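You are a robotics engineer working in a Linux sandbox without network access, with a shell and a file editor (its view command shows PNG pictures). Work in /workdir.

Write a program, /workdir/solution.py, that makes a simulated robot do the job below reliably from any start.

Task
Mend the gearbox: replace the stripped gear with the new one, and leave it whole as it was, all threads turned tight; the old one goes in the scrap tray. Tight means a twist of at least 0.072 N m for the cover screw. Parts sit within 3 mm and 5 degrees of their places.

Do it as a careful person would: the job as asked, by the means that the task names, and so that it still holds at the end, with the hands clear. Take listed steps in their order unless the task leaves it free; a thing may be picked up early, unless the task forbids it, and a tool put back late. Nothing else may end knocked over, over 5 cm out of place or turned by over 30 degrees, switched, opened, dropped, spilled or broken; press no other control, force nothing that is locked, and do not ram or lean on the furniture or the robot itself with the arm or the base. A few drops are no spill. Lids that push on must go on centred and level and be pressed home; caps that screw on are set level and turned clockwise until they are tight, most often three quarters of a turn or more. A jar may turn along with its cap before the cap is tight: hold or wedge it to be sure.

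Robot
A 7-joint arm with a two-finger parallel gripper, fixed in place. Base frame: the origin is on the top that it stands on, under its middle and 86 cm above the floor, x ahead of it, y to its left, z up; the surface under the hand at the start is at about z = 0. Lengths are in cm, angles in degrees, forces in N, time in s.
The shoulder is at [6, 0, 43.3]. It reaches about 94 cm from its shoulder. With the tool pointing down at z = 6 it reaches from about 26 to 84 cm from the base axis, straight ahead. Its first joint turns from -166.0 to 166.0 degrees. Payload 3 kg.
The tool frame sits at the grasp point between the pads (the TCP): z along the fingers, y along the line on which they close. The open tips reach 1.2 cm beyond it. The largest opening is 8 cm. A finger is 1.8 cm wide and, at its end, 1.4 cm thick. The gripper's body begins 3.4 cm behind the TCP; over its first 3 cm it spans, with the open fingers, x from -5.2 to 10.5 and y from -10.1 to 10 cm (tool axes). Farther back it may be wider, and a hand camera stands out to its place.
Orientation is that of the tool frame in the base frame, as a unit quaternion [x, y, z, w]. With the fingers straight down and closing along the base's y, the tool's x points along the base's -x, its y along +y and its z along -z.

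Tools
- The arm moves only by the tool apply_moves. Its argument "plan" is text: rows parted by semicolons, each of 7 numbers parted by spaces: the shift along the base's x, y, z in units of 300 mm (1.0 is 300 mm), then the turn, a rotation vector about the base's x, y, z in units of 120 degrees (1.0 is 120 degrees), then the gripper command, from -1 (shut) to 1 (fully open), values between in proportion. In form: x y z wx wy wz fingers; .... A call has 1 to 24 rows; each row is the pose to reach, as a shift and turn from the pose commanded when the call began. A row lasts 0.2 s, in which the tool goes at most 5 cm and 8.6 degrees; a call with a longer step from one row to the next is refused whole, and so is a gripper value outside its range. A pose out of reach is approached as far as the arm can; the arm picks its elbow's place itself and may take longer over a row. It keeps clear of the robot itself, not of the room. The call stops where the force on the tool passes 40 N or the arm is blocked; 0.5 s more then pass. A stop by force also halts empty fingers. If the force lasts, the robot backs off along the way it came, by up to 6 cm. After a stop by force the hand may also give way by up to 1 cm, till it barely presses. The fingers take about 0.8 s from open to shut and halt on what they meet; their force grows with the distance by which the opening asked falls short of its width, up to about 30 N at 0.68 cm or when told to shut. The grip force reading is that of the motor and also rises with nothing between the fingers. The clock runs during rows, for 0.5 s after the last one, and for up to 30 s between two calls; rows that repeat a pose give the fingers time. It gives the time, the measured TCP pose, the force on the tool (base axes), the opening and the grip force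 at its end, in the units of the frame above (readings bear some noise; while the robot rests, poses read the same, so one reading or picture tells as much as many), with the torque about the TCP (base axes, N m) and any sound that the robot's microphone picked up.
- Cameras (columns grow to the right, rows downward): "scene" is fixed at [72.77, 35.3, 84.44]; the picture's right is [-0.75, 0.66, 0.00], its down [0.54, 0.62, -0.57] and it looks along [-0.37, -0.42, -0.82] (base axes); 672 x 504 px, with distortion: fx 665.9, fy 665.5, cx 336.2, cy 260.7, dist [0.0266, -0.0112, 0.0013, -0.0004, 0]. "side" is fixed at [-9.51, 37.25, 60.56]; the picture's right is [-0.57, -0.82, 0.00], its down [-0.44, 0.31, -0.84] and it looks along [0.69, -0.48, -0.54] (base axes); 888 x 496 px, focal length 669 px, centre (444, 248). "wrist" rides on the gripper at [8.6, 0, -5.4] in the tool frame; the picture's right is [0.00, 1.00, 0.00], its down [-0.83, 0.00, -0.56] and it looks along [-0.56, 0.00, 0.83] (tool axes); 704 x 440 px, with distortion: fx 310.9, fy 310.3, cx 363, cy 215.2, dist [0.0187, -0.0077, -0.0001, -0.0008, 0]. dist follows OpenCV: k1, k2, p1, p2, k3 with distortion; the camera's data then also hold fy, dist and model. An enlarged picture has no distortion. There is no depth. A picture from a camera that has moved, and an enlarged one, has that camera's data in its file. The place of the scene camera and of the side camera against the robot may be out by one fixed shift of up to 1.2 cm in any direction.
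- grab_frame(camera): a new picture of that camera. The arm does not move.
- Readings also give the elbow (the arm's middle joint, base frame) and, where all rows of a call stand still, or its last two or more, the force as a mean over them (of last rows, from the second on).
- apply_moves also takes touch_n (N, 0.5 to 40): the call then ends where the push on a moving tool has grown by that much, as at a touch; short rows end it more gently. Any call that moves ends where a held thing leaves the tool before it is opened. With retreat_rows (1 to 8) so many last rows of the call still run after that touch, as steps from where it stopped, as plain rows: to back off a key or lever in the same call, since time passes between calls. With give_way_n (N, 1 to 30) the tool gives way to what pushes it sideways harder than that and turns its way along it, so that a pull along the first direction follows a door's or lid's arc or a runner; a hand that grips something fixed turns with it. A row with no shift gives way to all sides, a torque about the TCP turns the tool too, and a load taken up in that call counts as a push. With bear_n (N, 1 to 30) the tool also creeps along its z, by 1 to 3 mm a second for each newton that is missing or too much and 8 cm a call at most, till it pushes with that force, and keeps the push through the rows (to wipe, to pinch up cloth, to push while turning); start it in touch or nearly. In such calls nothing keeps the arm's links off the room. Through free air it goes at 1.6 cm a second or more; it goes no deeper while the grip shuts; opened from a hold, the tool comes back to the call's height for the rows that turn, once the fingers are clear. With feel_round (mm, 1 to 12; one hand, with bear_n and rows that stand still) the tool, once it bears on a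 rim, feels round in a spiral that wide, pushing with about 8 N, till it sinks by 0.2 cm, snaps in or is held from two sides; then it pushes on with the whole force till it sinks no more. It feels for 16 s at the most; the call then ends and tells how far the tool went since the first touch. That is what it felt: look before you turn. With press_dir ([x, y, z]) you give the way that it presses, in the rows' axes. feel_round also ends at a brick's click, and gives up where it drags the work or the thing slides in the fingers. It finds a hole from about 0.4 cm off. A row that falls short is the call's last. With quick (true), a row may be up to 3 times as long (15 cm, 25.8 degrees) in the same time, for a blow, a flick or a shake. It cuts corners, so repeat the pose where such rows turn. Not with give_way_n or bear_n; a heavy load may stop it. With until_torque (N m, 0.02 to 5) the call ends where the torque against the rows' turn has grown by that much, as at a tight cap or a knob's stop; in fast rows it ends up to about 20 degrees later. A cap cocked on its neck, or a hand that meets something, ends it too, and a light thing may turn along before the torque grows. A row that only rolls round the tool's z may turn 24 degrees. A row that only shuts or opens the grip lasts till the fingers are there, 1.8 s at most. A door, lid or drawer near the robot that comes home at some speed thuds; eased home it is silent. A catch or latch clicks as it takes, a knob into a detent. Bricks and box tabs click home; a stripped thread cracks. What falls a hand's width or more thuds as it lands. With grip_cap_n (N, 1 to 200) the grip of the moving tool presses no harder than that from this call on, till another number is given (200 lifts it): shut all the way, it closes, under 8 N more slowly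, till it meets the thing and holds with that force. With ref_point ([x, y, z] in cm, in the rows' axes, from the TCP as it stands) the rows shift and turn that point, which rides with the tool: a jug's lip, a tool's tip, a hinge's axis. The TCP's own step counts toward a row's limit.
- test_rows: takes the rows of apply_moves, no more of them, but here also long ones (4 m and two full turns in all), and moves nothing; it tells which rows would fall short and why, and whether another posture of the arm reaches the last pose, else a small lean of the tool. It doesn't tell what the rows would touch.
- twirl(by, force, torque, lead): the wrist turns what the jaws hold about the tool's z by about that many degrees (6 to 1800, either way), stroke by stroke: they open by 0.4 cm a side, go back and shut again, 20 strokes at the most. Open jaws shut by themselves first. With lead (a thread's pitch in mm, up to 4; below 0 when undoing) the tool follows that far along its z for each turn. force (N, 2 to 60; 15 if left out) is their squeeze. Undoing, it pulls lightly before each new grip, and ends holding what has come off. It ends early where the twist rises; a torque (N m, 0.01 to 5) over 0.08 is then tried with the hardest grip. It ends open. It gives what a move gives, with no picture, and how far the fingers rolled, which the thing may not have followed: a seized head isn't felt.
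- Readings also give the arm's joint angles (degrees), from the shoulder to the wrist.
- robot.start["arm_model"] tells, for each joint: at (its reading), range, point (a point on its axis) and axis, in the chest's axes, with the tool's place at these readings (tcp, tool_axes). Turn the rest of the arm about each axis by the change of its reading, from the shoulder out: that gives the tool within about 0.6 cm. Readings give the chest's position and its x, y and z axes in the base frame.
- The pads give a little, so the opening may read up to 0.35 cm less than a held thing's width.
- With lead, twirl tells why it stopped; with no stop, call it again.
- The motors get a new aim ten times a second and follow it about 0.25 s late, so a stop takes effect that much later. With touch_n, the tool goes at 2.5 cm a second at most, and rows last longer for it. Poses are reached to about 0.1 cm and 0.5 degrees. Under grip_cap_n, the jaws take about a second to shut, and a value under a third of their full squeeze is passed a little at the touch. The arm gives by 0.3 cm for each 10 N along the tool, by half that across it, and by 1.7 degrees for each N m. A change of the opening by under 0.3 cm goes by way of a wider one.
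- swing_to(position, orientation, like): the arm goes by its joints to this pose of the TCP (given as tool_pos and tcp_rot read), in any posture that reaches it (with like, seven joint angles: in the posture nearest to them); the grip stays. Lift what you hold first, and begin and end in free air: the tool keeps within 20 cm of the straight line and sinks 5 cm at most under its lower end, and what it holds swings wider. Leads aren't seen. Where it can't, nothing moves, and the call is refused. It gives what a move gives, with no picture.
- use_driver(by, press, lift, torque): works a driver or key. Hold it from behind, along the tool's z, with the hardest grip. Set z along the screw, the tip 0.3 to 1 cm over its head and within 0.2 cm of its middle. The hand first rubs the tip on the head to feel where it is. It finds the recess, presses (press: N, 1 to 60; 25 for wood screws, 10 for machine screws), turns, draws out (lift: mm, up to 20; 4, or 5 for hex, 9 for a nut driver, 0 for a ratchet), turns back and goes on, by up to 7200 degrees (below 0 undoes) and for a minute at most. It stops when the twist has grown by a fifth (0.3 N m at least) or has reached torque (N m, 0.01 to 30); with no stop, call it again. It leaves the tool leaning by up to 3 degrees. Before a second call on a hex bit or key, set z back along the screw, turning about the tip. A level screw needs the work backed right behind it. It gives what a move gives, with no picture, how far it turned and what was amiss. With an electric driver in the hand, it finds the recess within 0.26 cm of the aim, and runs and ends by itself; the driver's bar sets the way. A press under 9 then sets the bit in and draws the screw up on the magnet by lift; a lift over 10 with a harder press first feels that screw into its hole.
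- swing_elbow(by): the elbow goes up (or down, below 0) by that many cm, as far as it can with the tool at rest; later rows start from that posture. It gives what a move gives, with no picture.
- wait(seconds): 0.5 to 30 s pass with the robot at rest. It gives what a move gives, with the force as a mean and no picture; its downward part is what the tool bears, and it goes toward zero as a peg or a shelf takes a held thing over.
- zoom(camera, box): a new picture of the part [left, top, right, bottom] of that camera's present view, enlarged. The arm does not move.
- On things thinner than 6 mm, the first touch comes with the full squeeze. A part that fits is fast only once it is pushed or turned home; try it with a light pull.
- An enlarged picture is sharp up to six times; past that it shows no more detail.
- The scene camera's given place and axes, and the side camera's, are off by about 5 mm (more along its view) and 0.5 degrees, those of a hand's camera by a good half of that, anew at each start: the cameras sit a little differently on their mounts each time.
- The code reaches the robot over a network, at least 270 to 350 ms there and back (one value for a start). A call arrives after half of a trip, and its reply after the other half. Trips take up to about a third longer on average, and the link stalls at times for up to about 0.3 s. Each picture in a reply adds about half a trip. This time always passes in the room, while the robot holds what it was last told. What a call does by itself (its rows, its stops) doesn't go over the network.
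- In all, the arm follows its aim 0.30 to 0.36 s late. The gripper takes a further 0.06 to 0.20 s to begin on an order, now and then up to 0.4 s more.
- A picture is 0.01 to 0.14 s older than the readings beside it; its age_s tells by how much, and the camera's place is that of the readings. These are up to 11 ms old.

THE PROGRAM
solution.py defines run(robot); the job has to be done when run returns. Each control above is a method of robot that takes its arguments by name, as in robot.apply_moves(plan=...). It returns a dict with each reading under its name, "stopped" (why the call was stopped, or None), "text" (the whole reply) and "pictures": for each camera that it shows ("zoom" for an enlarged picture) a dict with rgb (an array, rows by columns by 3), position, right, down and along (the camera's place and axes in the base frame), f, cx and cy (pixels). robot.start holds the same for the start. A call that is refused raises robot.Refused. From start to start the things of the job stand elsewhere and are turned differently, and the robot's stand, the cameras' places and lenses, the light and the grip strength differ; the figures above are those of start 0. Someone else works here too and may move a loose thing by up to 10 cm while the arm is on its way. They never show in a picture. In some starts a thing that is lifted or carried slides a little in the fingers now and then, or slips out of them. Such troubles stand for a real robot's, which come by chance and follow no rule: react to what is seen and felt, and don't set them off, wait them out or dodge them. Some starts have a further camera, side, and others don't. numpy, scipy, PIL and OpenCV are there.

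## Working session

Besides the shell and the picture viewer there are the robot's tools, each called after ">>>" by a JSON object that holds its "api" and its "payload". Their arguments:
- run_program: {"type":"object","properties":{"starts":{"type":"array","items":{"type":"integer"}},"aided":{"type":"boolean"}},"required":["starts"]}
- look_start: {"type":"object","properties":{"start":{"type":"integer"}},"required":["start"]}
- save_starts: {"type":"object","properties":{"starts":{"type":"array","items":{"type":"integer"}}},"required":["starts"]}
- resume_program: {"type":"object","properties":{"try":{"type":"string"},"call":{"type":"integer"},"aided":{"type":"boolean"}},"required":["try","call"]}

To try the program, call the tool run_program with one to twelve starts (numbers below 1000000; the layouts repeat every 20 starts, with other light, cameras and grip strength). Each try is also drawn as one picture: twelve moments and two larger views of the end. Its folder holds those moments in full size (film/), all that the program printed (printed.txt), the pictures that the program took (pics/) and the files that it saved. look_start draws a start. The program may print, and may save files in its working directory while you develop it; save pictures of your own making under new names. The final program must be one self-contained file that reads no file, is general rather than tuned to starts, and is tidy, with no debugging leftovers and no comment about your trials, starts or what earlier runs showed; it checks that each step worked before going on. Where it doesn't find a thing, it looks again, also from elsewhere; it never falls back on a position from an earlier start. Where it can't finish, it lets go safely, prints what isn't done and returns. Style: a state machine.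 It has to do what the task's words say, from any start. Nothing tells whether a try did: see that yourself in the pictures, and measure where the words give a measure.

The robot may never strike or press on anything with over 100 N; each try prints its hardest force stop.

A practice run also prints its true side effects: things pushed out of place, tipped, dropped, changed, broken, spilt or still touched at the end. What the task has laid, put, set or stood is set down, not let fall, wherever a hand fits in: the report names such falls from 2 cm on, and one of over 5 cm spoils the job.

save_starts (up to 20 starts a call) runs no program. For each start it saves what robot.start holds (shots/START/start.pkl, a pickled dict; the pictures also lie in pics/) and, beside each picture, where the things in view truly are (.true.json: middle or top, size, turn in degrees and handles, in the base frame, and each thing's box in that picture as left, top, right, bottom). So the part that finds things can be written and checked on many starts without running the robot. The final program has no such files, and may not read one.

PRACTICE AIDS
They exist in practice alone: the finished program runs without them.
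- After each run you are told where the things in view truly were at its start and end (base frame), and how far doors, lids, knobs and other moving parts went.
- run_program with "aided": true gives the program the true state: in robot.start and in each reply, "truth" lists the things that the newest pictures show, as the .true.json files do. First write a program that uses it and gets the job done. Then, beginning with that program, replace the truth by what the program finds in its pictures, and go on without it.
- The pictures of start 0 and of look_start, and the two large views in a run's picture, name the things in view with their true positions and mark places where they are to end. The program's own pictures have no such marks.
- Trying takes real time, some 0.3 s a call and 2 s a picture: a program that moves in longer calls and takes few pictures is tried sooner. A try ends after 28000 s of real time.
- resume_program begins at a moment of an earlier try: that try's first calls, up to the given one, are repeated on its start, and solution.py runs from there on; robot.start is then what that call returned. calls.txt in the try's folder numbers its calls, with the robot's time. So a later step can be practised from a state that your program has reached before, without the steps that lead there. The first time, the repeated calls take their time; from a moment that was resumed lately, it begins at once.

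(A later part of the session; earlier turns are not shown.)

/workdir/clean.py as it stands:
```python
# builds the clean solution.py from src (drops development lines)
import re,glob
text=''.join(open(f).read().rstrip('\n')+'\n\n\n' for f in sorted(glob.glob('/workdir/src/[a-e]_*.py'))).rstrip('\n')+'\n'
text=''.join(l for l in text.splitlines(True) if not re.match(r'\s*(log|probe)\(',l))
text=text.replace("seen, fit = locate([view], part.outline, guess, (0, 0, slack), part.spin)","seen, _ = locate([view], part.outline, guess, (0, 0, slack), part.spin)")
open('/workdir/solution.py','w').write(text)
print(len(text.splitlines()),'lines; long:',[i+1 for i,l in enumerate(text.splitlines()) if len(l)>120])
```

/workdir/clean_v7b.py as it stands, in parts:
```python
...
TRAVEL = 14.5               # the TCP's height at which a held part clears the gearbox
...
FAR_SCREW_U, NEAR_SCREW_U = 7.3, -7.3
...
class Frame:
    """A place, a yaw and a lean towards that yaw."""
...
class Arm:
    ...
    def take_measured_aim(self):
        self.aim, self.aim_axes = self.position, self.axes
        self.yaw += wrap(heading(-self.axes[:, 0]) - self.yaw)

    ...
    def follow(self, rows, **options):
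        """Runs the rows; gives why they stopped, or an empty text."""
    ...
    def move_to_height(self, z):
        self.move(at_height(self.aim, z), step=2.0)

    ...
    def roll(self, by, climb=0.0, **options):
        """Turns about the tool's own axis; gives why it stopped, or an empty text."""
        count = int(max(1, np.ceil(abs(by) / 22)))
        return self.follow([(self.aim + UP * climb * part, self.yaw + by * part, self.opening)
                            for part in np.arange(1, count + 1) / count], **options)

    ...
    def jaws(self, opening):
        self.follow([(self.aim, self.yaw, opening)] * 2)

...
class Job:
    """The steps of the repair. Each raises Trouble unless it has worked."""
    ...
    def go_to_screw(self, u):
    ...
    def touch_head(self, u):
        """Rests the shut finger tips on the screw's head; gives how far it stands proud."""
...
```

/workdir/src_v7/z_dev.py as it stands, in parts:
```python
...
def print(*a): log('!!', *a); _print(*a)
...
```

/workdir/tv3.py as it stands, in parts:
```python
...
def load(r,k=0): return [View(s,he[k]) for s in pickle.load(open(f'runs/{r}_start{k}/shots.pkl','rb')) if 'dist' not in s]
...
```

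>>> {"api": "run_program", "payload": {"starts": [3000,3001,3002,3003,3004,3005,3006,3007,3008,3009,3010,3011], "aided": false}}

```text
start 3000: the program ran to its end; ended at 1027 s after 517 calls; force stops 0; side effects: none; picture: runs/048_start3000/film.png
truly, at the start (base frame, cm): black gear middle [53.7, -4.9, 6.4], turned 180.0 degrees; new gear middle [69.9, -0.4, 1.5], turned 180.0 degrees; brass output gear middle [47.8, -4.9, 8.4], turned 180.0 degrees; gearbox cover middle [50.9, -4.9, 8.9], turned 180.0 degrees; cover screw middle [58.2, -4.9, 8.2], turned 180.0 degrees; cover screw middle [43.6, -4.9, 8.2], turned 180.0 degrees; stripped gear middle [50.9, -4.9, 6.7], turned 180.0 degrees; scrap tray top [25.4, -10.6, 0.4], turned -172.0 degrees; cross screwdriver middle [24.6, -0.7, 1.5], turned 175.0 degrees
truly, at the end (base frame, cm): black gear middle [53.7, -4.9, 6.4], turned 180.0 degrees; new gear middle [50.9, -4.9, 6.7], turned 179.0 degrees; brass output gear middle [47.8, -4.9, 8.4], turned -180.0 degrees; gearbox cover middle [50.9, -4.9, 8.9], turned -180.0 degrees; cover screw middle [58.2, -4.9, 8.2], turned -176.0 degrees; cover screw middle [43.6, -4.9, 8.2], turned -178.0 degrees; stripped gear middle [27.4, -11.4, 1.5], turned 85.0 degrees; scrap tray top [25.4, -10.6, 0.4], turned -172.0 degrees; leaflet middle [46.0, -32.2, 13.3], turned -171.0 degrees; cross screwdriver middle [24.6, -0.7, 1.5], turned 175.0 degrees; scrap tray middle [25.4, -10.6, 1.3], turned -172.0 degrees
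The gearbox is mended.

start 3001: the program ran to its end; ended at 1055 s after 521 calls; force stops 0; side effects: none; picture: runs/048_start3001/film.png
truly, at the start (base frame, cm): black gear middle [53.7, -4.9, 6.4], turned 180.0 degrees; new gear middle [69.9, -0.4, 1.5], turned 180.0 degrees; brass output gear middle [47.8, -4.9, 8.4], turned 180.0 degrees; gearbox cover middle [50.9, -4.9, 8.9], turned 180.0 degrees; cover screw middle [58.2, -4.9, 8.2], turned 180.0 degrees; cover screw middle [43.6, -4.9, 8.2], turned 180.0 degrees; stripped gear middle [50.9, -4.9, 6.7], turned 180.0 degrees; scrap tray top [26.8, -8.7, 0.4], turned 172.0 degrees; leaflet middle [44.1, -34.7, 13.3], turned 163.0 degrees; scrap tray middle [26.8, -8.7, 1.3], turned 172.0 degrees; black tool tray middle [6.6, -32.5, 3.0], turned 180.0 degrees; orange desoldering pump middle [1.6, -33.5, 1.5], turned -172.0 degrees; cross screwdriver middle [24.8, 4.7, 1.5], turned 164.0 degrees
truly, at the end (base frame, cm): black gear middle [53.7, -4.9, 6.4], turned 180.0 degrees; new gear middle [50.9, -4.9, 6.7], turned 179.0 degrees; brass output gear middle [47.8, -4.9, 8.4], turned 180.0 degrees; gearbox cover middle [50.9, -4.9, 8.9], turned -180.0 degrees; cover screw middle [58.2, -4.9, 8.2], turned 177.0 degrees; cover screw middle [43.6, -4.9, 8.2], turned 172.0 degrees; stripped gear middle [28.9, -8.7, 1.5], turned 97.0 degrees; scrap tray top [26.8, -8.7, 0.4], turned 172.0 degrees; leaflet middle [44.1, -34.7, 13.3], turned 163.0 degrees; scrap tray middle [26.8, -8.7, 1.3], turned 172.0 degrees; cross screwdriver middle [24.8, 4.7, 1.5], turned 164.0 degrees
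The gearbox is mended.

start 3002: the program ran to its end; ended at 1077 s after 512 calls; force stops 0; side effects: none; picture: runs/048_start3002/film.png
truly, at the start (base frame, cm): black gear middle [53.7, -4.9, 6.4], turned 180.0 degrees; new gear middle [69.9, -0.4, 1.5], turned 180.0 degrees; brass output gear middle [47.8, -4.9, 8.4], turned 180.0 degrees; gearbox cover middle [50.9, -4.9, 8.9], turned 180.0 degrees; cover screw middle [58.2, -4.9, 8.2], turned 180.0 degrees; cover screw middle [43.6, -4.9, 8.2], turned 180.0 degrees; stripped gear middle [50.9, -4.9, 6.7], turned 180.0 degrees; scrap tray top [30.8, -13.6, 0.4], turned 171.0 degrees; leaflet middle [46.7, -32.3, 13.3], turned 178.0 degrees; scrap tray middle [30.8, -13.6, 1.3], turned 171.0 degrees; cross screwdriver middle [29.2, 0.2, 1.5], turned -163.0 degrees; black wall adapter middle [65.0, -55.3, 17.0], turned 180.0 degrees
truly, at the end (base frame, cm): black gear middle [53.7, -4.9, 6.4], turned 180.0 degrees; new gear middle [50.9, -4.9, 6.7], turned 170.0 degrees; brass output gear middle [47.8, -4.9, 8.4], turned 180.0 degrees; gearbox cover middle [50.9, -4.9, 8.9], turned 180.0 degrees; cover screw middle [58.2, -4.9, 8.2], turned -170.0 degrees; cover screw middle [43.6, -4.9, 8.2], turned -174.0 degrees; stripped gear middle [28.6, -13.0, 1.5], turned 93.0 degrees; scrap tray top [30.8, -13.6, 0.4], turned 171.0 degrees; leaflet middle [46.7, -32.3, 13.3], turned 178.0 degrees; cross screwdriver middle [29.2, 0.2, 1.5], turned -163.0 degrees; scrap tray middle [30.8, -13.6, 1.3], turned 171.0 degrees
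The gearbox is mended.

start 3003: the program ran to its end; ended at 1015 s after 503 calls; force stops 0; side effects: none; picture: runs/048_start3003/film.png
truly, at the start (base frame, cm): black gear middle [48.7, -4.9, 6.4], turned 180.0 degrees; new gear middle [64.9, -0.4, 1.5], turned 180.0 degrees; brass output gear middle [42.8, -4.9, 8.4], turned 180.0 degrees; gearbox cover middle [45.9, -4.9, 8.9], turned 180.0 degrees; cover screw middle [53.2, -4.9, 8.2], turned 180.0 degrees; cover screw middle [38.6, -4.9, 8.2], turned 180.0 degrees; stripped gear middle [45.9, -4.9, 6.7], turned 180.0 degrees; scrap tray top [26.0, -7.8, 0.4], turned -180.0 degrees; cross screwdriver middle [22.9, 2.7, 1.5], turned 170.0 degrees
truly, at the end (base frame, cm): black gear middle [48.7, -4.9, 6.4], turned 180.0 degrees; new gear middle [45.9, -4.9, 6.7], turned 179.0 degrees; brass output gear middle [42.8, -4.9, 8.4], turned -180.0 degrees; gearbox cover middle [45.9, -4.9, 8.9], turned 180.0 degrees; cover screw middle [53.2, -4.9, 8.2], turned -174.0 degrees; cover screw middle [38.6, -4.9, 8.2], turned -173.0 degrees; stripped gear middle [28.1, -8.9, 1.5], turned 74.0 degrees; scrap tray top [26.0, -7.8, 0.4], turned -180.0 degrees; leaflet middle [56.2, -30.4, 13.3], turned 177.0 degrees; scrap tray middle [26.0, -7.8, 1.3], turned -180.0 degrees; cross screwdriver middle [22.9, 2.7, 1.5], turned 170.0 degrees
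The gearbox is mended.

start 3004: the program ran to its end; ended at 1036 s after 512 calls; force stops 0; side effects: none; picture: runs/048_start3004/film.png
truly, at the start (base frame, cm): black gear middle [53.7, -4.9, 6.4], turned 180.0 degrees; new gear middle [69.9, -0.4, 1.5], turned 180.0 degrees; brass output gear middle [47.8, -4.9, 8.4], turned 180.0 degrees; gearbox cover middle [50.9, -4.9, 8.9], turned 180.0 degrees; cover screw middle [58.2, -4.9, 8.2], turned -180.0 degrees; cover screw middle [43.6, -4.9, 8.2], turned -180.0 degrees; stripped gear middle [50.9, -4.9, 6.7], turned 180.0 degrees; scrap tray top [29.9, -8.4, 0.4], turned 168.0 degrees
truly, at the end (base frame, cm): black gear middle [53.7, -4.9, 6.4], turned 180.0 degrees; new gear middle [50.9, -4.9, 6.7], turned 178.0 degrees; brass output gear middle [47.8, -4.9, 8.4], turned -180.0 degrees; gearbox cover middle [50.9, -4.9, 8.9], turned 180.0 degrees; cover screw middle [58.2, -4.9, 8.2], turned -180.0 degrees; cover screw middle [43.6, -4.9, 8.2], turned 177.0 degrees; stripped gear middle [29.9, -9.2, 1.5], turned 102.0 degrees; scrap tray top [29.9, -8.4, 0.4], turned 168.0 degrees; leaflet middle [45.2, -36.6, 13.3], turned -172.0 degrees; scrap tray middle [29.9, -8.4, 1.3], turned 168.0 degrees
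The gearbox is mended.

start 3005: the program ran to its end; ended at 1006 s after 509 calls; force stops 1, the hardest at 40 N; side effects: none; picture: runs/048_start3005/film.png
truly, at the start (base frame, cm): black gear middle [38.7, -4.9, 6.4], turned 180.0 degrees; new gear middle [54.9, -0.4, 1.5], turned 180.0 degrees; brass output gear middle [32.8, -4.9, 8.4], turned 180.0 degrees; gearbox cover middle [35.9, -4.9, 8.9], turned 180.0 degrees; cover screw middle [43.2, -4.9, 8.2], turned 180.0 degrees; cover screw middle [28.6, -4.9, 8.2], turned 180.0 degrees; stripped gear middle [35.9, -4.9, 6.7], turned 180.0 degrees; scrap tray top [23.4, -13.8, 0.4], turned 160.0 degrees; cross screwdriver middle [23.1, 2.6, 1.5], turned -147.0 degrees; scrap tray middle [23.4, -13.8, 1.3], turned 160.0 degrees; leaflet middle [37.1, -34.9, 13.3], turned 177.0 degrees
truly, at the end (base frame, cm): black gear middle [38.7, -4.9, 6.4], turned 180.0 degrees; new gear middle [35.9, -4.9, 6.7], turned 180.0 degrees; brass output gear middle [32.8, -4.9, 8.4], turned 180.0 degrees; gearbox cover middle [35.9, -4.9, 8.9], turned 180.0 degrees; cover screw middle [43.2, -4.9, 8.2], turned -177.0 degrees; cover screw middle [28.6, -4.9, 8.2], turned -173.0 degrees; stripped gear middle [23.2, -13.9, 1.5], turned 101.0 degrees; scrap tray top [23.4, -13.8, 0.4], turned 160.0 degrees; cross screwdriver middle [23.1, 2.6, 1.5], turned -147.0 degrees; leaflet middle [37.1, -34.9, 13.3], turned 177.0 degrees; scrap tray middle [23.4, -13.8, 1.3], turned 160.0 degrees
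The gearbox is mended.

start 3006: the program ran to its end; ended at 1035 s after 507 calls; force stops 0; side effects: none; picture: runs/048_start3006/film.png
truly, at the start (base frame, cm): black gear middle [48.7, -4.9, 6.4], turned 180.0 degrees; new gear middle [64.9, -0.4, 1.5], turned 180.0 degrees; brass output gear middle [42.8, -4.9, 8.4], turned 180.0 degrees; gearbox cover middle [45.9, -4.9, 8.9], turned 180.0 degrees; cover screw middle [53.2, -4.9, 8.2], turned 180.0 degrees; cover screw middle [38.6, -4.9, 8.2], turned 180.0 degrees; stripped gear middle [45.9, -4.9, 6.7], turned 180.0 degrees; scrap tray top [24.5, -10.9, 0.4], turned 180.0 degrees; leaflet middle [38.9, -27.8, 13.3], turned -178.0 degrees; cross screwdriver middle [22.8, 1.6, 1.5], turned -154.0 degrees; scrap tray middle [24.5, -10.9, 1.3], turned 180.0 degrees
truly, at the end (base frame, cm): black gear middle [48.7, -4.9, 6.4], turned 180.0 degrees; new gear middle [45.9, -4.9, 6.7], turned 179.0 degrees; brass output gear middle [42.8, -4.9, 8.4], turned 180.0 degrees; gearbox cover middle [45.9, -4.9, 8.9], turned 180.0 degrees; cover screw middle [53.2, -4.9, 8.2], turned -172.0 degrees; cover screw middle [38.6, -4.9, 8.2], turned -175.0 degrees; stripped gear middle [26.4, -11.2, 1.5], turned 100.0 degrees; scrap tray top [24.5, -10.9, 0.4], turned 180.0 degrees; leaflet middle [38.9, -27.8, 13.3], turned -178.0 degrees; scrap tray middle [24.5, -10.9, 1.3], turned 180.0 degrees; cross screwdriver middle [22.8, 1.6, 1.5], turned -154.0 degrees
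The gearbox is mended.

start 3007: the program ran to its end; ended at 1069 s after 531 calls; force stops 0; side effects: none; picture: runs/048_start3007/film.png
truly, at the start (base frame, cm): black gear middle [4.9, 58.7, 6.4], turned -90.0 degrees; new gear middle [0.4, 74.9, 1.5], turned -90.0 degrees; brass output gear middle [4.9, 52.8, 8.4], turned -90.0 degrees; gearbox cover middle [4.9, 55.9, 8.9], turned -90.0 degrees; cover screw middle [4.9, 63.2, 8.2], turned -90.0 degrees; cover screw middle [4.9, 48.6, 8.2], turned -90.0 degrees; stripped gear middle [4.9, 55.9, 6.7], turned -90.0 degrees; scrap tray top [8.0, 32.1, 0.4], turned -90.0 degrees; cross screwdriver middle [-6.9, 34.7, 1.5], turned -113.0 degrees
truly, at the end (base frame, cm): black gear middle [4.9, 58.7, 6.4], turned -90.0 degrees; new gear middle [4.9, 55.9, 6.7], turned -90.0 degrees; brass output gear middle [4.9, 52.8, 8.4], turned -90.0 degrees; gearbox cover middle [4.9, 55.9, 8.9], turned -90.0 degrees; cover screw middle [4.9, 63.2, 8.2], turned -65.0 degrees; cover screw middle [4.9, 48.6, 8.2], turned -90.0 degrees; stripped gear middle [7.7, 32.2, 1.5], turned -167.0 degrees; scrap tray top [8.0, 32.1, 0.4], turned -90.0 degrees; leaflet middle [28.7, 51.9, 13.3], turned -92.0 degrees; cross screwdriver middle [-6.9, 34.7, 1.5], turned -113.0 degrees; scrap tray middle [8.0, 32.1, 1.3], turned -90.0 degrees
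The gearbox is mended.

start 3008: the program ran to its end; ended at 1110 s after 534 calls; force stops 0; side effects: none; picture: runs/048_start3008/film.png
truly, at the start (base frame, cm): black gear middle [38.7, -4.9, 6.4], turned 180.0 degrees; new gear middle [54.9, -0.4, 1.5], turned 180.0 degrees; brass output gear middle [32.8, -4.9, 8.4], turned 180.0 degrees; gearbox cover middle [35.9, -4.9, 8.9], turned 180.0 degrees; cover screw middle [43.2, -4.9, 8.2], turned 180.0 degrees; cover screw middle [28.6, -4.9, 8.2], turned 180.0 degrees; stripped gear middle [35.9, -4.9, 6.7], turned 180.0 degrees; scrap tray top [21.0, -13.0, 0.4], turned 103.0 degrees; leaflet middle [39.7, -34.7, 13.3], turned -171.0 degrees; cross screwdriver middle [24.3, 4.6, 1.5], turned 160.0 degrees; scrap tray middle [21.0, -13.0, 1.3], turned 103.0 degrees
truly, at the end (base frame, cm): black gear middle [38.7, -4.9, 6.4], turned 180.0 degrees; new gear middle [35.9, -4.9, 6.7], turned 179.0 degrees; brass output gear middle [32.8, -4.9, 8.4], turned -179.0 degrees; gearbox cover middle [35.9, -4.9, 8.9], turned -179.0 degrees; cover screw middle [43.2, -4.9, 8.2], turned -175.0 degrees; cover screw middle [28.6, -4.9, 8.2], turned -171.0 degrees; stripped gear middle [21.7, -15.5, 1.5], turned 93.0 degrees; scrap tray top [21.0, -13.0, 0.4], turned 103.0 degrees; cross screwdriver middle [24.3, 4.6, 1.5], turned 160.0 degrees; leaflet middle [39.7, -34.7, 13.3], turned -171.0 degrees; scrap tray middle [21.0, -13.0, 1.3], turned 103.0 degrees
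The gearbox is mended.

start 3009: the program ran to its end; ended at 1035 s after 518 calls; force stops 0; side effects: none; picture: runs/048_start3009/film.png
truly, at the start (base frame, cm): black gear middle [4.9, 58.7, 6.4], turned -90.0 degrees; new gear middle [0.4, 74.9, 1.5], turned -90.0 degrees; brass output gear middle [4.9, 52.8, 8.4], turned -90.0 degrees; gearbox cover middle [4.9, 55.9, 8.9], turned -90.0 degrees; cover screw middle [4.9, 63.2, 8.2], turned -90.0 degrees; cover screw middle [4.9, 48.6, 8.2], turned -90.0 degrees; stripped gear middle [4.9, 55.9, 6.7], turned -90.0 degrees; scrap tray top [9.5, 36.4, 0.4], turned -72.0 degrees; cross screwdriver middle [-10.4, 42.1, 1.5], turned -87.0 degrees; scrap tray middle [9.5, 36.4, 1.3], turned -72.0 degrees
truly, at the end (base frame, cm): black gear middle [4.9, 58.7, 6.4], turned -90.0 degrees; new gear middle [4.9, 55.9, 6.7], turned -90.0 degrees; brass output gear middle [4.9, 52.8, 8.4], turned -90.0 degrees; gearbox cover middle [4.9, 55.9, 8.9], turned -90.0 degrees; cover screw middle [4.9, 63.2, 8.2], turned -85.0 degrees; cover screw middle [4.9, 48.6, 8.2], turned -89.0 degrees; stripped gear middle [9.8, 34.2, 1.5], turned 171.0 degrees; scrap tray top [9.5, 36.4, 0.4], turned -72.0 degrees; leaflet middle [29.0, 61.6, 13.3], turned -95.0 degrees; cross screwdriver middle [-10.4, 42.1, 1.5], turned -87.0 degrees; scrap tray middle [9.5, 36.4, 1.3], turned -72.0 degrees
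The gearbox is mended.

start 3010: the program ran to its end; ended at 1063 s after 518 calls; force stops 0; side effects: none; picture: runs/048_start3010/film.png
truly, at the start (base frame, cm): black gear middle [4.9, 58.7, 6.4], turned -90.0 degrees; new gear middle [0.4, 74.9, 1.5], turned -90.0 degrees; brass output gear middle [4.9, 52.8, 8.4], turned -90.0 degrees; gearbox cover middle [4.9, 55.9, 8.9], turned -90.0 degrees; cover screw middle [4.9, 63.2, 8.2], turned -90.0 degrees; cover screw middle [4.9, 48.6, 8.2], turned -90.0 degrees; stripped gear middle [4.9, 55.9, 6.7], turned -90.0 degrees; scrap tray top [9.7, 30.3, 0.4], turned -59.0 degrees; cross screwdriver middle [-7.0, 30.0, 1.5], turned -66.0 degrees
truly, at the end (base frame, cm): black gear middle [4.9, 58.7, 6.4], turned -90.0 degrees; new gear middle [4.9, 55.9, 6.7], turned -90.0 degrees; brass output gear middle [4.9, 52.8, 8.4], turned -89.0 degrees; gearbox cover middle [4.9, 56.0, 8.9], turned -89.0 degrees; cover screw middle [4.9, 63.2, 8.2], turned -88.0 degrees; cover screw middle [4.9, 48.6, 8.2], turned -84.0 degrees; stripped gear middle [9.1, 32.3, 1.5], turned -175.0 degrees; scrap tray top [9.7, 30.3, 0.4], turned -59.0 degrees; leaflet middle [36.4, 52.0, 13.3], turned -104.0 degrees; scrap tray middle [9.7, 30.3, 1.3], turned -59.0 degrees
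The gearbox is mended.

start 3011: the program ran to its end; ended at 1109 s after 539 calls; force stops 0; side effects: none; picture: runs/048_start3011/film.png
truly, at the start (base frame, cm): black gear middle [53.7, -4.9, 6.4], turned 180.0 degrees; new gear middle [69.9, -0.4, 1.5], turned 180.0 degrees; brass output gear middle [47.8, -4.9, 8.4], turned 180.0 degrees; gearbox cover middle [50.9, -4.9, 8.9], turned 180.0 degrees; cover screw middle [58.2, -4.9, 8.2], turned 180.0 degrees; cover screw middle [43.6, -4.9, 8.2], turned 180.0 degrees; stripped gear middle [50.9, -4.9, 6.7], turned 180.0 degrees; scrap tray top [32.1, -7.4, 0.4], turned -161.0 degrees; cross screwdriver middle [40.5, 5.2, 1.5], turned -180.0 degrees; leaflet middle [50.9, -32.3, 13.3], turned -168.0 degrees; scrap tray middle [32.1, -7.4, 1.3], turned -161.0 degrees
truly, at the end (base frame, cm): black gear middle [53.7, -4.9, 6.4], turned 180.0 degrees; new gear middle [50.9, -4.9, 6.7], turned 178.0 degrees; brass output gear middle [47.8, -4.9, 8.4], turned 179.0 degrees; gearbox cover middle [50.9, -4.9, 8.9], turned -180.0 degrees; cover screw middle [58.2, -4.9, 8.2], turned 178.0 degrees; cover screw middle [43.6, -4.9, 8.2], turned -165.0 degrees; stripped gear middle [30.0, -8.9, 1.5], turned 74.0 degrees; scrap tray top [32.1, -7.4, 0.4], turned -161.0 degrees; cross screwdriver middle [40.5, 5.2, 1.5], turned -180.0 degrees; leaflet middle [50.9, -32.3, 13.3], turned -168.0 degrees; scrap tray middle [32.1, -7.4, 1.3], turned -161.0 degrees
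The gearbox is mended.
```

```bash
cd /workdir; ls runs/048_start3007; cat runs/048_*/printed.txt | sort | uniq -c; head -c 1500 runs/048_start3007/calls.txt; echo; grep -n -i "limit" runs/048_start3005/calls.txt | cut -c1-400
```

```text
calls.txt
film
film.png
pics
printed.txt
solution.py
     12 The gearbox is mended.
1 12.0 s swing_to
2 15.0 s apply_moves
3 17.4 s swing_to
4 20.8 s apply_moves
5 21.1 s zoom
6 26.9 s apply_moves
7 27.3 s zoom
8 30.9 s apply_moves
9 31.2 s zoom
10 33.9 s apply_moves
11 35.9 s apply_moves
12 37.9 s apply_moves
13 40.3 s apply_moves
14 41.7 s apply_moves
15 43.1 s apply_moves
16 44.5 s apply_moves
17 46.3 s apply_moves
18 47.7 s apply_moves
19 49.1 s apply_moves
20 50.9 s apply_moves
21 53.9 s apply_moves
22 56.4 s apply_moves
23 57.9 s apply_moves
24 61.1 s apply_moves
25 62.5 s apply_moves
26 63.9 s apply_moves
27 65.5 s apply_moves
28 68.5 s apply_moves
29 70.6 s apply_moves
30 72.0 s apply_moves
31 75.2 s apply_moves
32 76.6 s apply_moves
33 78.0 s apply_moves
34 79.8 s apply_moves
35 82.8 s apply_moves
36 84.5 s apply_moves
37 85.9 s apply_moves
38 88.9 s apply_moves
39 90.3 s apply_moves
40 91.7 s apply_moves
41 93.0 s apply_moves
42 94.8 s apply_moves
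43 98.0 s apply_moves
44 100.0 s apply_moves
45 101.3 s apply_moves
46 104.5 s apply_moves
47 105.9 s apply_moves
48 107.3 s apply_moves
49 109.2 s apply_moves
50 112.3 s apply_moves
51 113.9 s apply_moves
52 115.4 s apply_moves
53 118.6 s apply_moves
54 120.0 s apply_moves
55 121.4 s apply_moves
56 122.8 s apply_moves
57 124.4 s apply_moves
58 127.3 s apply_moves
59 129.2 s apply_moves
60 130.6 s apply_moves
61 133.8 s apply_moves
62 135.1 s apply_moves
63 136.6 s apply_moves
64 138.1 s apply_moves
65 141.2 s apply_moves
66 142.8 s apply_moves
67 144.2 s apply_moves
68 147.4 s apply_moves
69 148.8 s appl
```

View /workdir/runs/048_start3007/film.png

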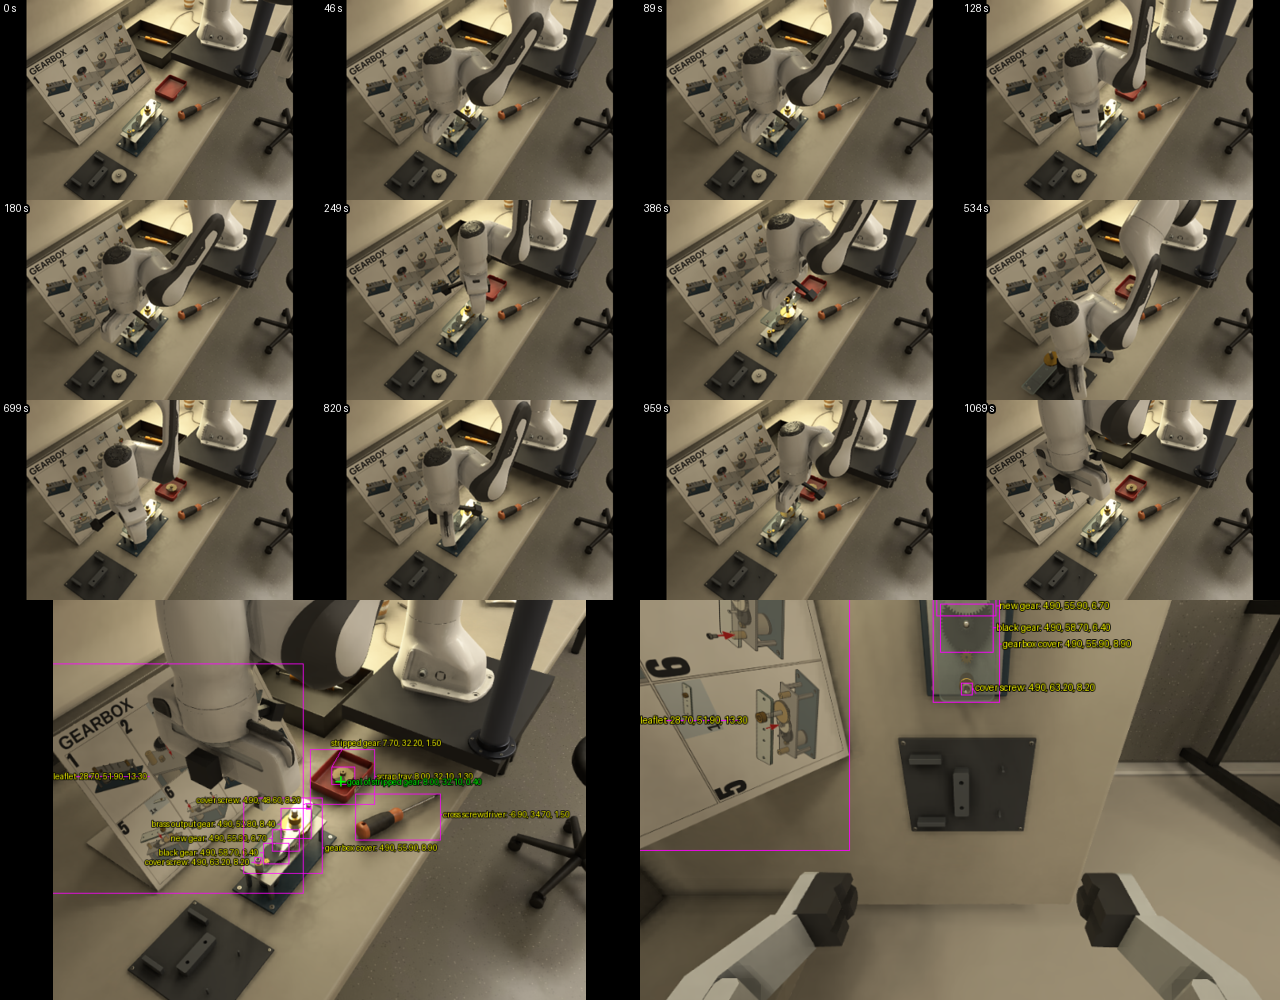

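>>> {"api": "save_starts", "payload": {"starts": [3007]}}

```text
shots/3007: start.pkl, pics/000_scene.true.json, pics/000_wrist.true.json, pics/000_side.true.json
```

```bash
cd /workdir && tail -3 runs/048_start3007/calls.txt && cat clean_v7b.py > solution.py && cat >> solution.py <<'E'


import pickle
def run(robot):
    class R:
        start = pickle.load(open('/workdir/shots/3007/start.pkl', 'rb'))
        Refused = robot.Refused
        def __getattr__(s, n): return getattr(robot, n)
    job = Job(R()); arm = job.arm
    arm.reading = robot.start; arm.take_measured_aim(); arm.opening = 8
    def screws():
        t = robot.zoom(camera='wrist', box=[0, 0, 704, 440])['truth']
        return [(np.round(x['centre'], 2).tolist(), round(x['yaw'], 1)) for x in t if x['name'] == 'cover screw']
    job.bench = Frame(np.array([4.9, 55.9, 0]), 90.0)
    for u in (FAR_SCREW_U, NEAR_SCREW_U):
        job.go_to_screw(u)
        print('u', u, 'before', screws())
        print('proud', round(job.touch_head(u), 3))
        arm.follow([(arm.aim, arm.yaw, 0)] * 8, bear_n=30)
        t0 = arm.reading['ft_torque'][2]
        s = arm.roll(-66, bear_n=30, until_torque=0.08)
        print('stop:', s[-45:], 'T', t0, arm.reading['ft_torque'][2])
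        s = arm.roll(-66, bear_n=30)
        print('T after plain', arm.reading['ft_torque'][2])
        arm.move_to_height(TRAVEL - 1); arm.jaws(3)
        print('after', screws())
E
```

```text
529 1064.2 s apply_moves
530 1066.8 s apply_moves
531 1068.8 s apply_moves
```

>>> {"api": "resume_program", "payload": {"try": "048_start3007", "call": 531, "aided": true}}

```text
start 3007: the program crashed; ended at 1103 s after 15 calls; force stops 7, the hardest at 56 N; side effects: none; picture: runs/050_start3007/film.png
truly, at the start (base frame, cm): black gear middle [4.9, 58.7, 6.4], turned -90.0 degrees; new gear middle [0.4, 74.9, 1.5], turned -90.0 degrees; brass output gear middle [4.9, 52.8, 8.4], turned -90.0 degrees; gearbox cover middle [4.9, 55.9, 8.9], turned -90.0 degrees; cover screw middle [4.9, 63.2, 8.2], turned -90.0 degrees; cover screw middle [4.9, 48.6, 8.2], turned -90.0 degrees; stripped gear middle [4.9, 55.9, 6.7], turned -90.0 degrees; scrap tray top [8.0, 32.1, 0.4], turned -90.0 degrees; cross screwdriver middle [-6.9, 34.7, 1.5], turned -113.0 degrees
truly, at the end (base frame, cm): black gear middle [4.9, 58.7, 6.4], turned -90.0 degrees; new gear middle [0.4, 74.9, 1.5], turned -90.0 degrees; brass output gear middle [10.4, 75.6, 6.4], turned -90.0 degrees; gearbox cover middle [10.0, 78.7, 2.7], turned -91.0 degrees; cover screw middle [10.1, 86.0, 2.0], turned -50.0 degrees; cover screw middle [10.0, 71.4, 2.0], turned -49.0 degrees; stripped gear middle [4.9, 55.9, 6.7], turned -90.0 degrees; scrap tray top [8.0, 32.1, 0.4], turned -90.0 degrees; leaflet middle [28.7, 51.9, 13.3], turned -92.0 degrees; cross screwdriver middle [-6.9, 34.7, 1.5], turned -113.0 degrees; scrap tray middle [8.0, 32.1, 1.3], turned -90.0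 degrees
u 7.3 before [([10.1, 86.0, 2.0], -50.0), ([10.0, 71.4, 2.0], -49.0)]
Traceback (most recent call last):
  File "solution.py", line 1172, in run
    print('proud', round(job.touch_head(u), 3))
                         ~~~~~~~~~~~~~~^^^
  File "solution.py", line 1055, in touch_head
    require(arm.press_to(top[2] - 0.3, 3, 0.1), "the screw's head was not felt")
    ~~~~~~~^^^^^^^^^^^^^^^^^^^^^^^^^^^^^^^^^^^^^^^^^^^^^^^^^^^^^^^^^^^^^^^^^^^^^
  File "solution.py", line 95, in require
    raise Trouble(complaint)
<run_path>.Trouble: the screw's head was not felt
```

```bash
cd /workdir && python3 clean.py && cmp solution.py clean_v7b.py; ls runs | tail -4; for d in runs/046_*; do echo $d $(grep PROBE $d/log.txt | sed 's/PROBE //' | tr '\n' ' '); done; grep -v truth runs/046_start2009/log.txt | grep -A14 "PROBE seated" | cut -c1-230 | head -34
```

```text
1154 lines; long: []
048_start3009
048_start3010
048_start3011
050_start3007
runs/046_start2000 seated [-20] plain [-11] topcheck [-10] top [-8] seated [-28] plain [-18] topcheck [-18] top [-16]
runs/046_start2005 seated [-20] plain [-20] topcheck [-19] top [-13] seated [-24] plain [-15] topcheck [-13] top [-10]
runs/046_start2008 seated [-19] plain [-3] topcheck [-3] top [-1] seated [-33] plain [-6] topcheck [-6] top [-4]
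runs/046_start2009 seated [-29] plain [-17] topcheck [-17] top [-17] seated [-40] plain [-25] topcheck [-25] top [-24]
runs/046_start2012 seated [-20] plain [-20] topcheck [-13] top [-8] seated [-20] plain [-16] topcheck [-10] top [-4]
runs/046_start2014 seated [-40] plain [-5] topcheck [-5] top [-4] seated [-28] plain [-11] topcheck [-10] top [-10]
runs/046_start2016 seated [-23] plain [-6] topcheck [-5] top [-4] seated [-22] plain [-12] topcheck [-11] top [-4]
runs/046_start2017 seated [-26] plain [-12] topcheck [-6] top [1] seated [-21] plain [-21] topcheck [-14] top [-6]
runs/046_start2025 seated [-19] plain [-10] topcheck [-10] top [-10] seated [-24] plain [-9] topcheck [-9] top [-8]
runs/046_start2028
runs/046_start2095 seated [-34] plain [-13] topcheck [-13] top [-4] seated [-37] plain [-24] topcheck [-22] top [-14]
runs/046_start2138 seated [-17] plain [-2] topcheck [-1] top [1] seated [-39] plain [-15] topcheck [-14] top [-12]
PROBE seated [-29]
  408 829.8 apply  [ 7.24 -0.06 10.22] y129 j7 -119 el-7 F [0.1, -0.7, -0.2] T 0.00 w 1.68 0.00  
  409 831.1 apply  [ 7.24 -0.06 10.42] y129 j7 -119 el-7 F [-0.4, -0.8, 0.5] T -0.02 w 1.68 0.10  
  410 832.5 apply  [ 7.25 -0.05 10.43] y154 j7 -139 el-11 F [-0.9, 0.5, 0.1] T 0.01 w 1.68 0.10  
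  411 833.8 apply  [ 7.3   0.04 10.19] y154 j7 -139 el-11 F [-0.4, 1.3, 0.1] T -0.01 w 1.68 0.20  
  412 835.2 apply  [7.28 0.01 9.99] y154 j7 -139 el-11 F [0.7, -0.3, 0.1] T -0.01 w 1.68 0.10  
  413 836.7 apply  [ 7.29  0.03 10.  ] y154 j7 -139 el-11 F [-0.1, -0.3, -0.1] T 0.02 w 0.75 35.50  
  414 838.3 apply  [ 7.32 -0.01  9.99] y87 j7 -84 el-2 F [-0.6, 3.5, -0.3] T 0.03 w 0.75 36.40  
  415 zoom {'camera': 'wrist'}
PROBE plain [-17]
  416 840.7 apply  [ 7.33 -0.01  9.98] y87 j7 -83 el-2 F [0.2, -0.3, 0.4] T 0.00 w 1.72 0.10  
  417 842.0 apply  [ 7.17  0.05 11.22] y88 j7 -84 el-2 F [0.5, 0.2, 0.5] T 0.00 w 1.72 0.00  
  418 843.4 apply  [ 7.14  0.04 11.18] y131 j7 -120 el-8 F [-1.0, -0.4, -0.3] T 0.01 w 1.72 0.00  
  419 844.9 apply  [ 7.22  0.07 11.19] y131 j7 -120 el-8 F [0.4, 0.9, 0.4] T -0.01 w 0.00 26.20  
  420 846.3 apply  [ 7.28  0.01 10.98] y131 j7 -120 el-8 F [0.6, 0.2, 0.2] T -0.01 w 0.00 25.90  
--
PROBE seated [-40]
  516 1019.7 apply  [-7.31  0.01 10.23] y118 j7 -108 el-3 F [-0.2, -0.3, 1.0] T -0.01 w 1.71 0.00  
  517 1021.0 apply  [-7.36  0.08 10.43] y118 j7 -108 el-3 F [0.2, 0.3, 1.0] T 0.04 w 1.71 0.00  
  518 1022.4 apply  [-7.34  0.07 10.41] y156 j7 -136 el-7 F [0.1, -0.1, 0.2] T 0.01 w 1.71 0.10  
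  519 1023.7 apply  [-7.34  0.08 10.18] y156 j7 -136 el-7 F [0.7, -0.2, -0.6] T -0.02 w 1.71 0.20  
  520 1025.1 apply  [-7.3   0.02  9.98] y156 j7 -136 el-7 F [-0.5, -0.2, -0.5] T -0.03 w 1.71 0.00  
  521 1026.6 apply  [-7.31  0.    9.99] y156 j7 -136 el-7 F [0.1, -0.3, -0.1] T 0.01 w 0.73 36.10  
  522 1028.2 apply  [-7.28 -0.08  9.97] y90 j7 -86 el-1 F [0.9, -1.7, 0.2] T 0.05 w 0.73 36.00  
  523 zoom {'camera': 'wrist'}
PROBE plain [-25]
  524 1030.2 apply  [-7.2   0.02  9.98] y90 j7 -86 el-1 F [-0.4, 0.0, 0.3] T 0.03 w 1.76 0.00  
  525 1031.5 apply  [-7.18 -0.08 11.32] y90 j7 -86 el-1 F [-1.1, 0.3, 0.4] T 0.04 w 1.76 0.00  
  526 1032.9 apply  [-7.29 -0.09 11.4 ] y131 j7 -118 el-4 F [0.8, 0.1, -0.2] T 0.01 w 1.76 0.00  
  527 1034.4 apply  [-7.27 -0.12 11.39] y130 j7 -118 el-4 F [-0.1, 0.1, 0.9] T 0.00 w 0.00 26.60  
  528 1035.8 apply  [-7.36 -0.02 11.11] y130 j7 -117 el-4 F [-0.4, -0.4, 1.3] T 0.01 w 0.00 25.90  
```

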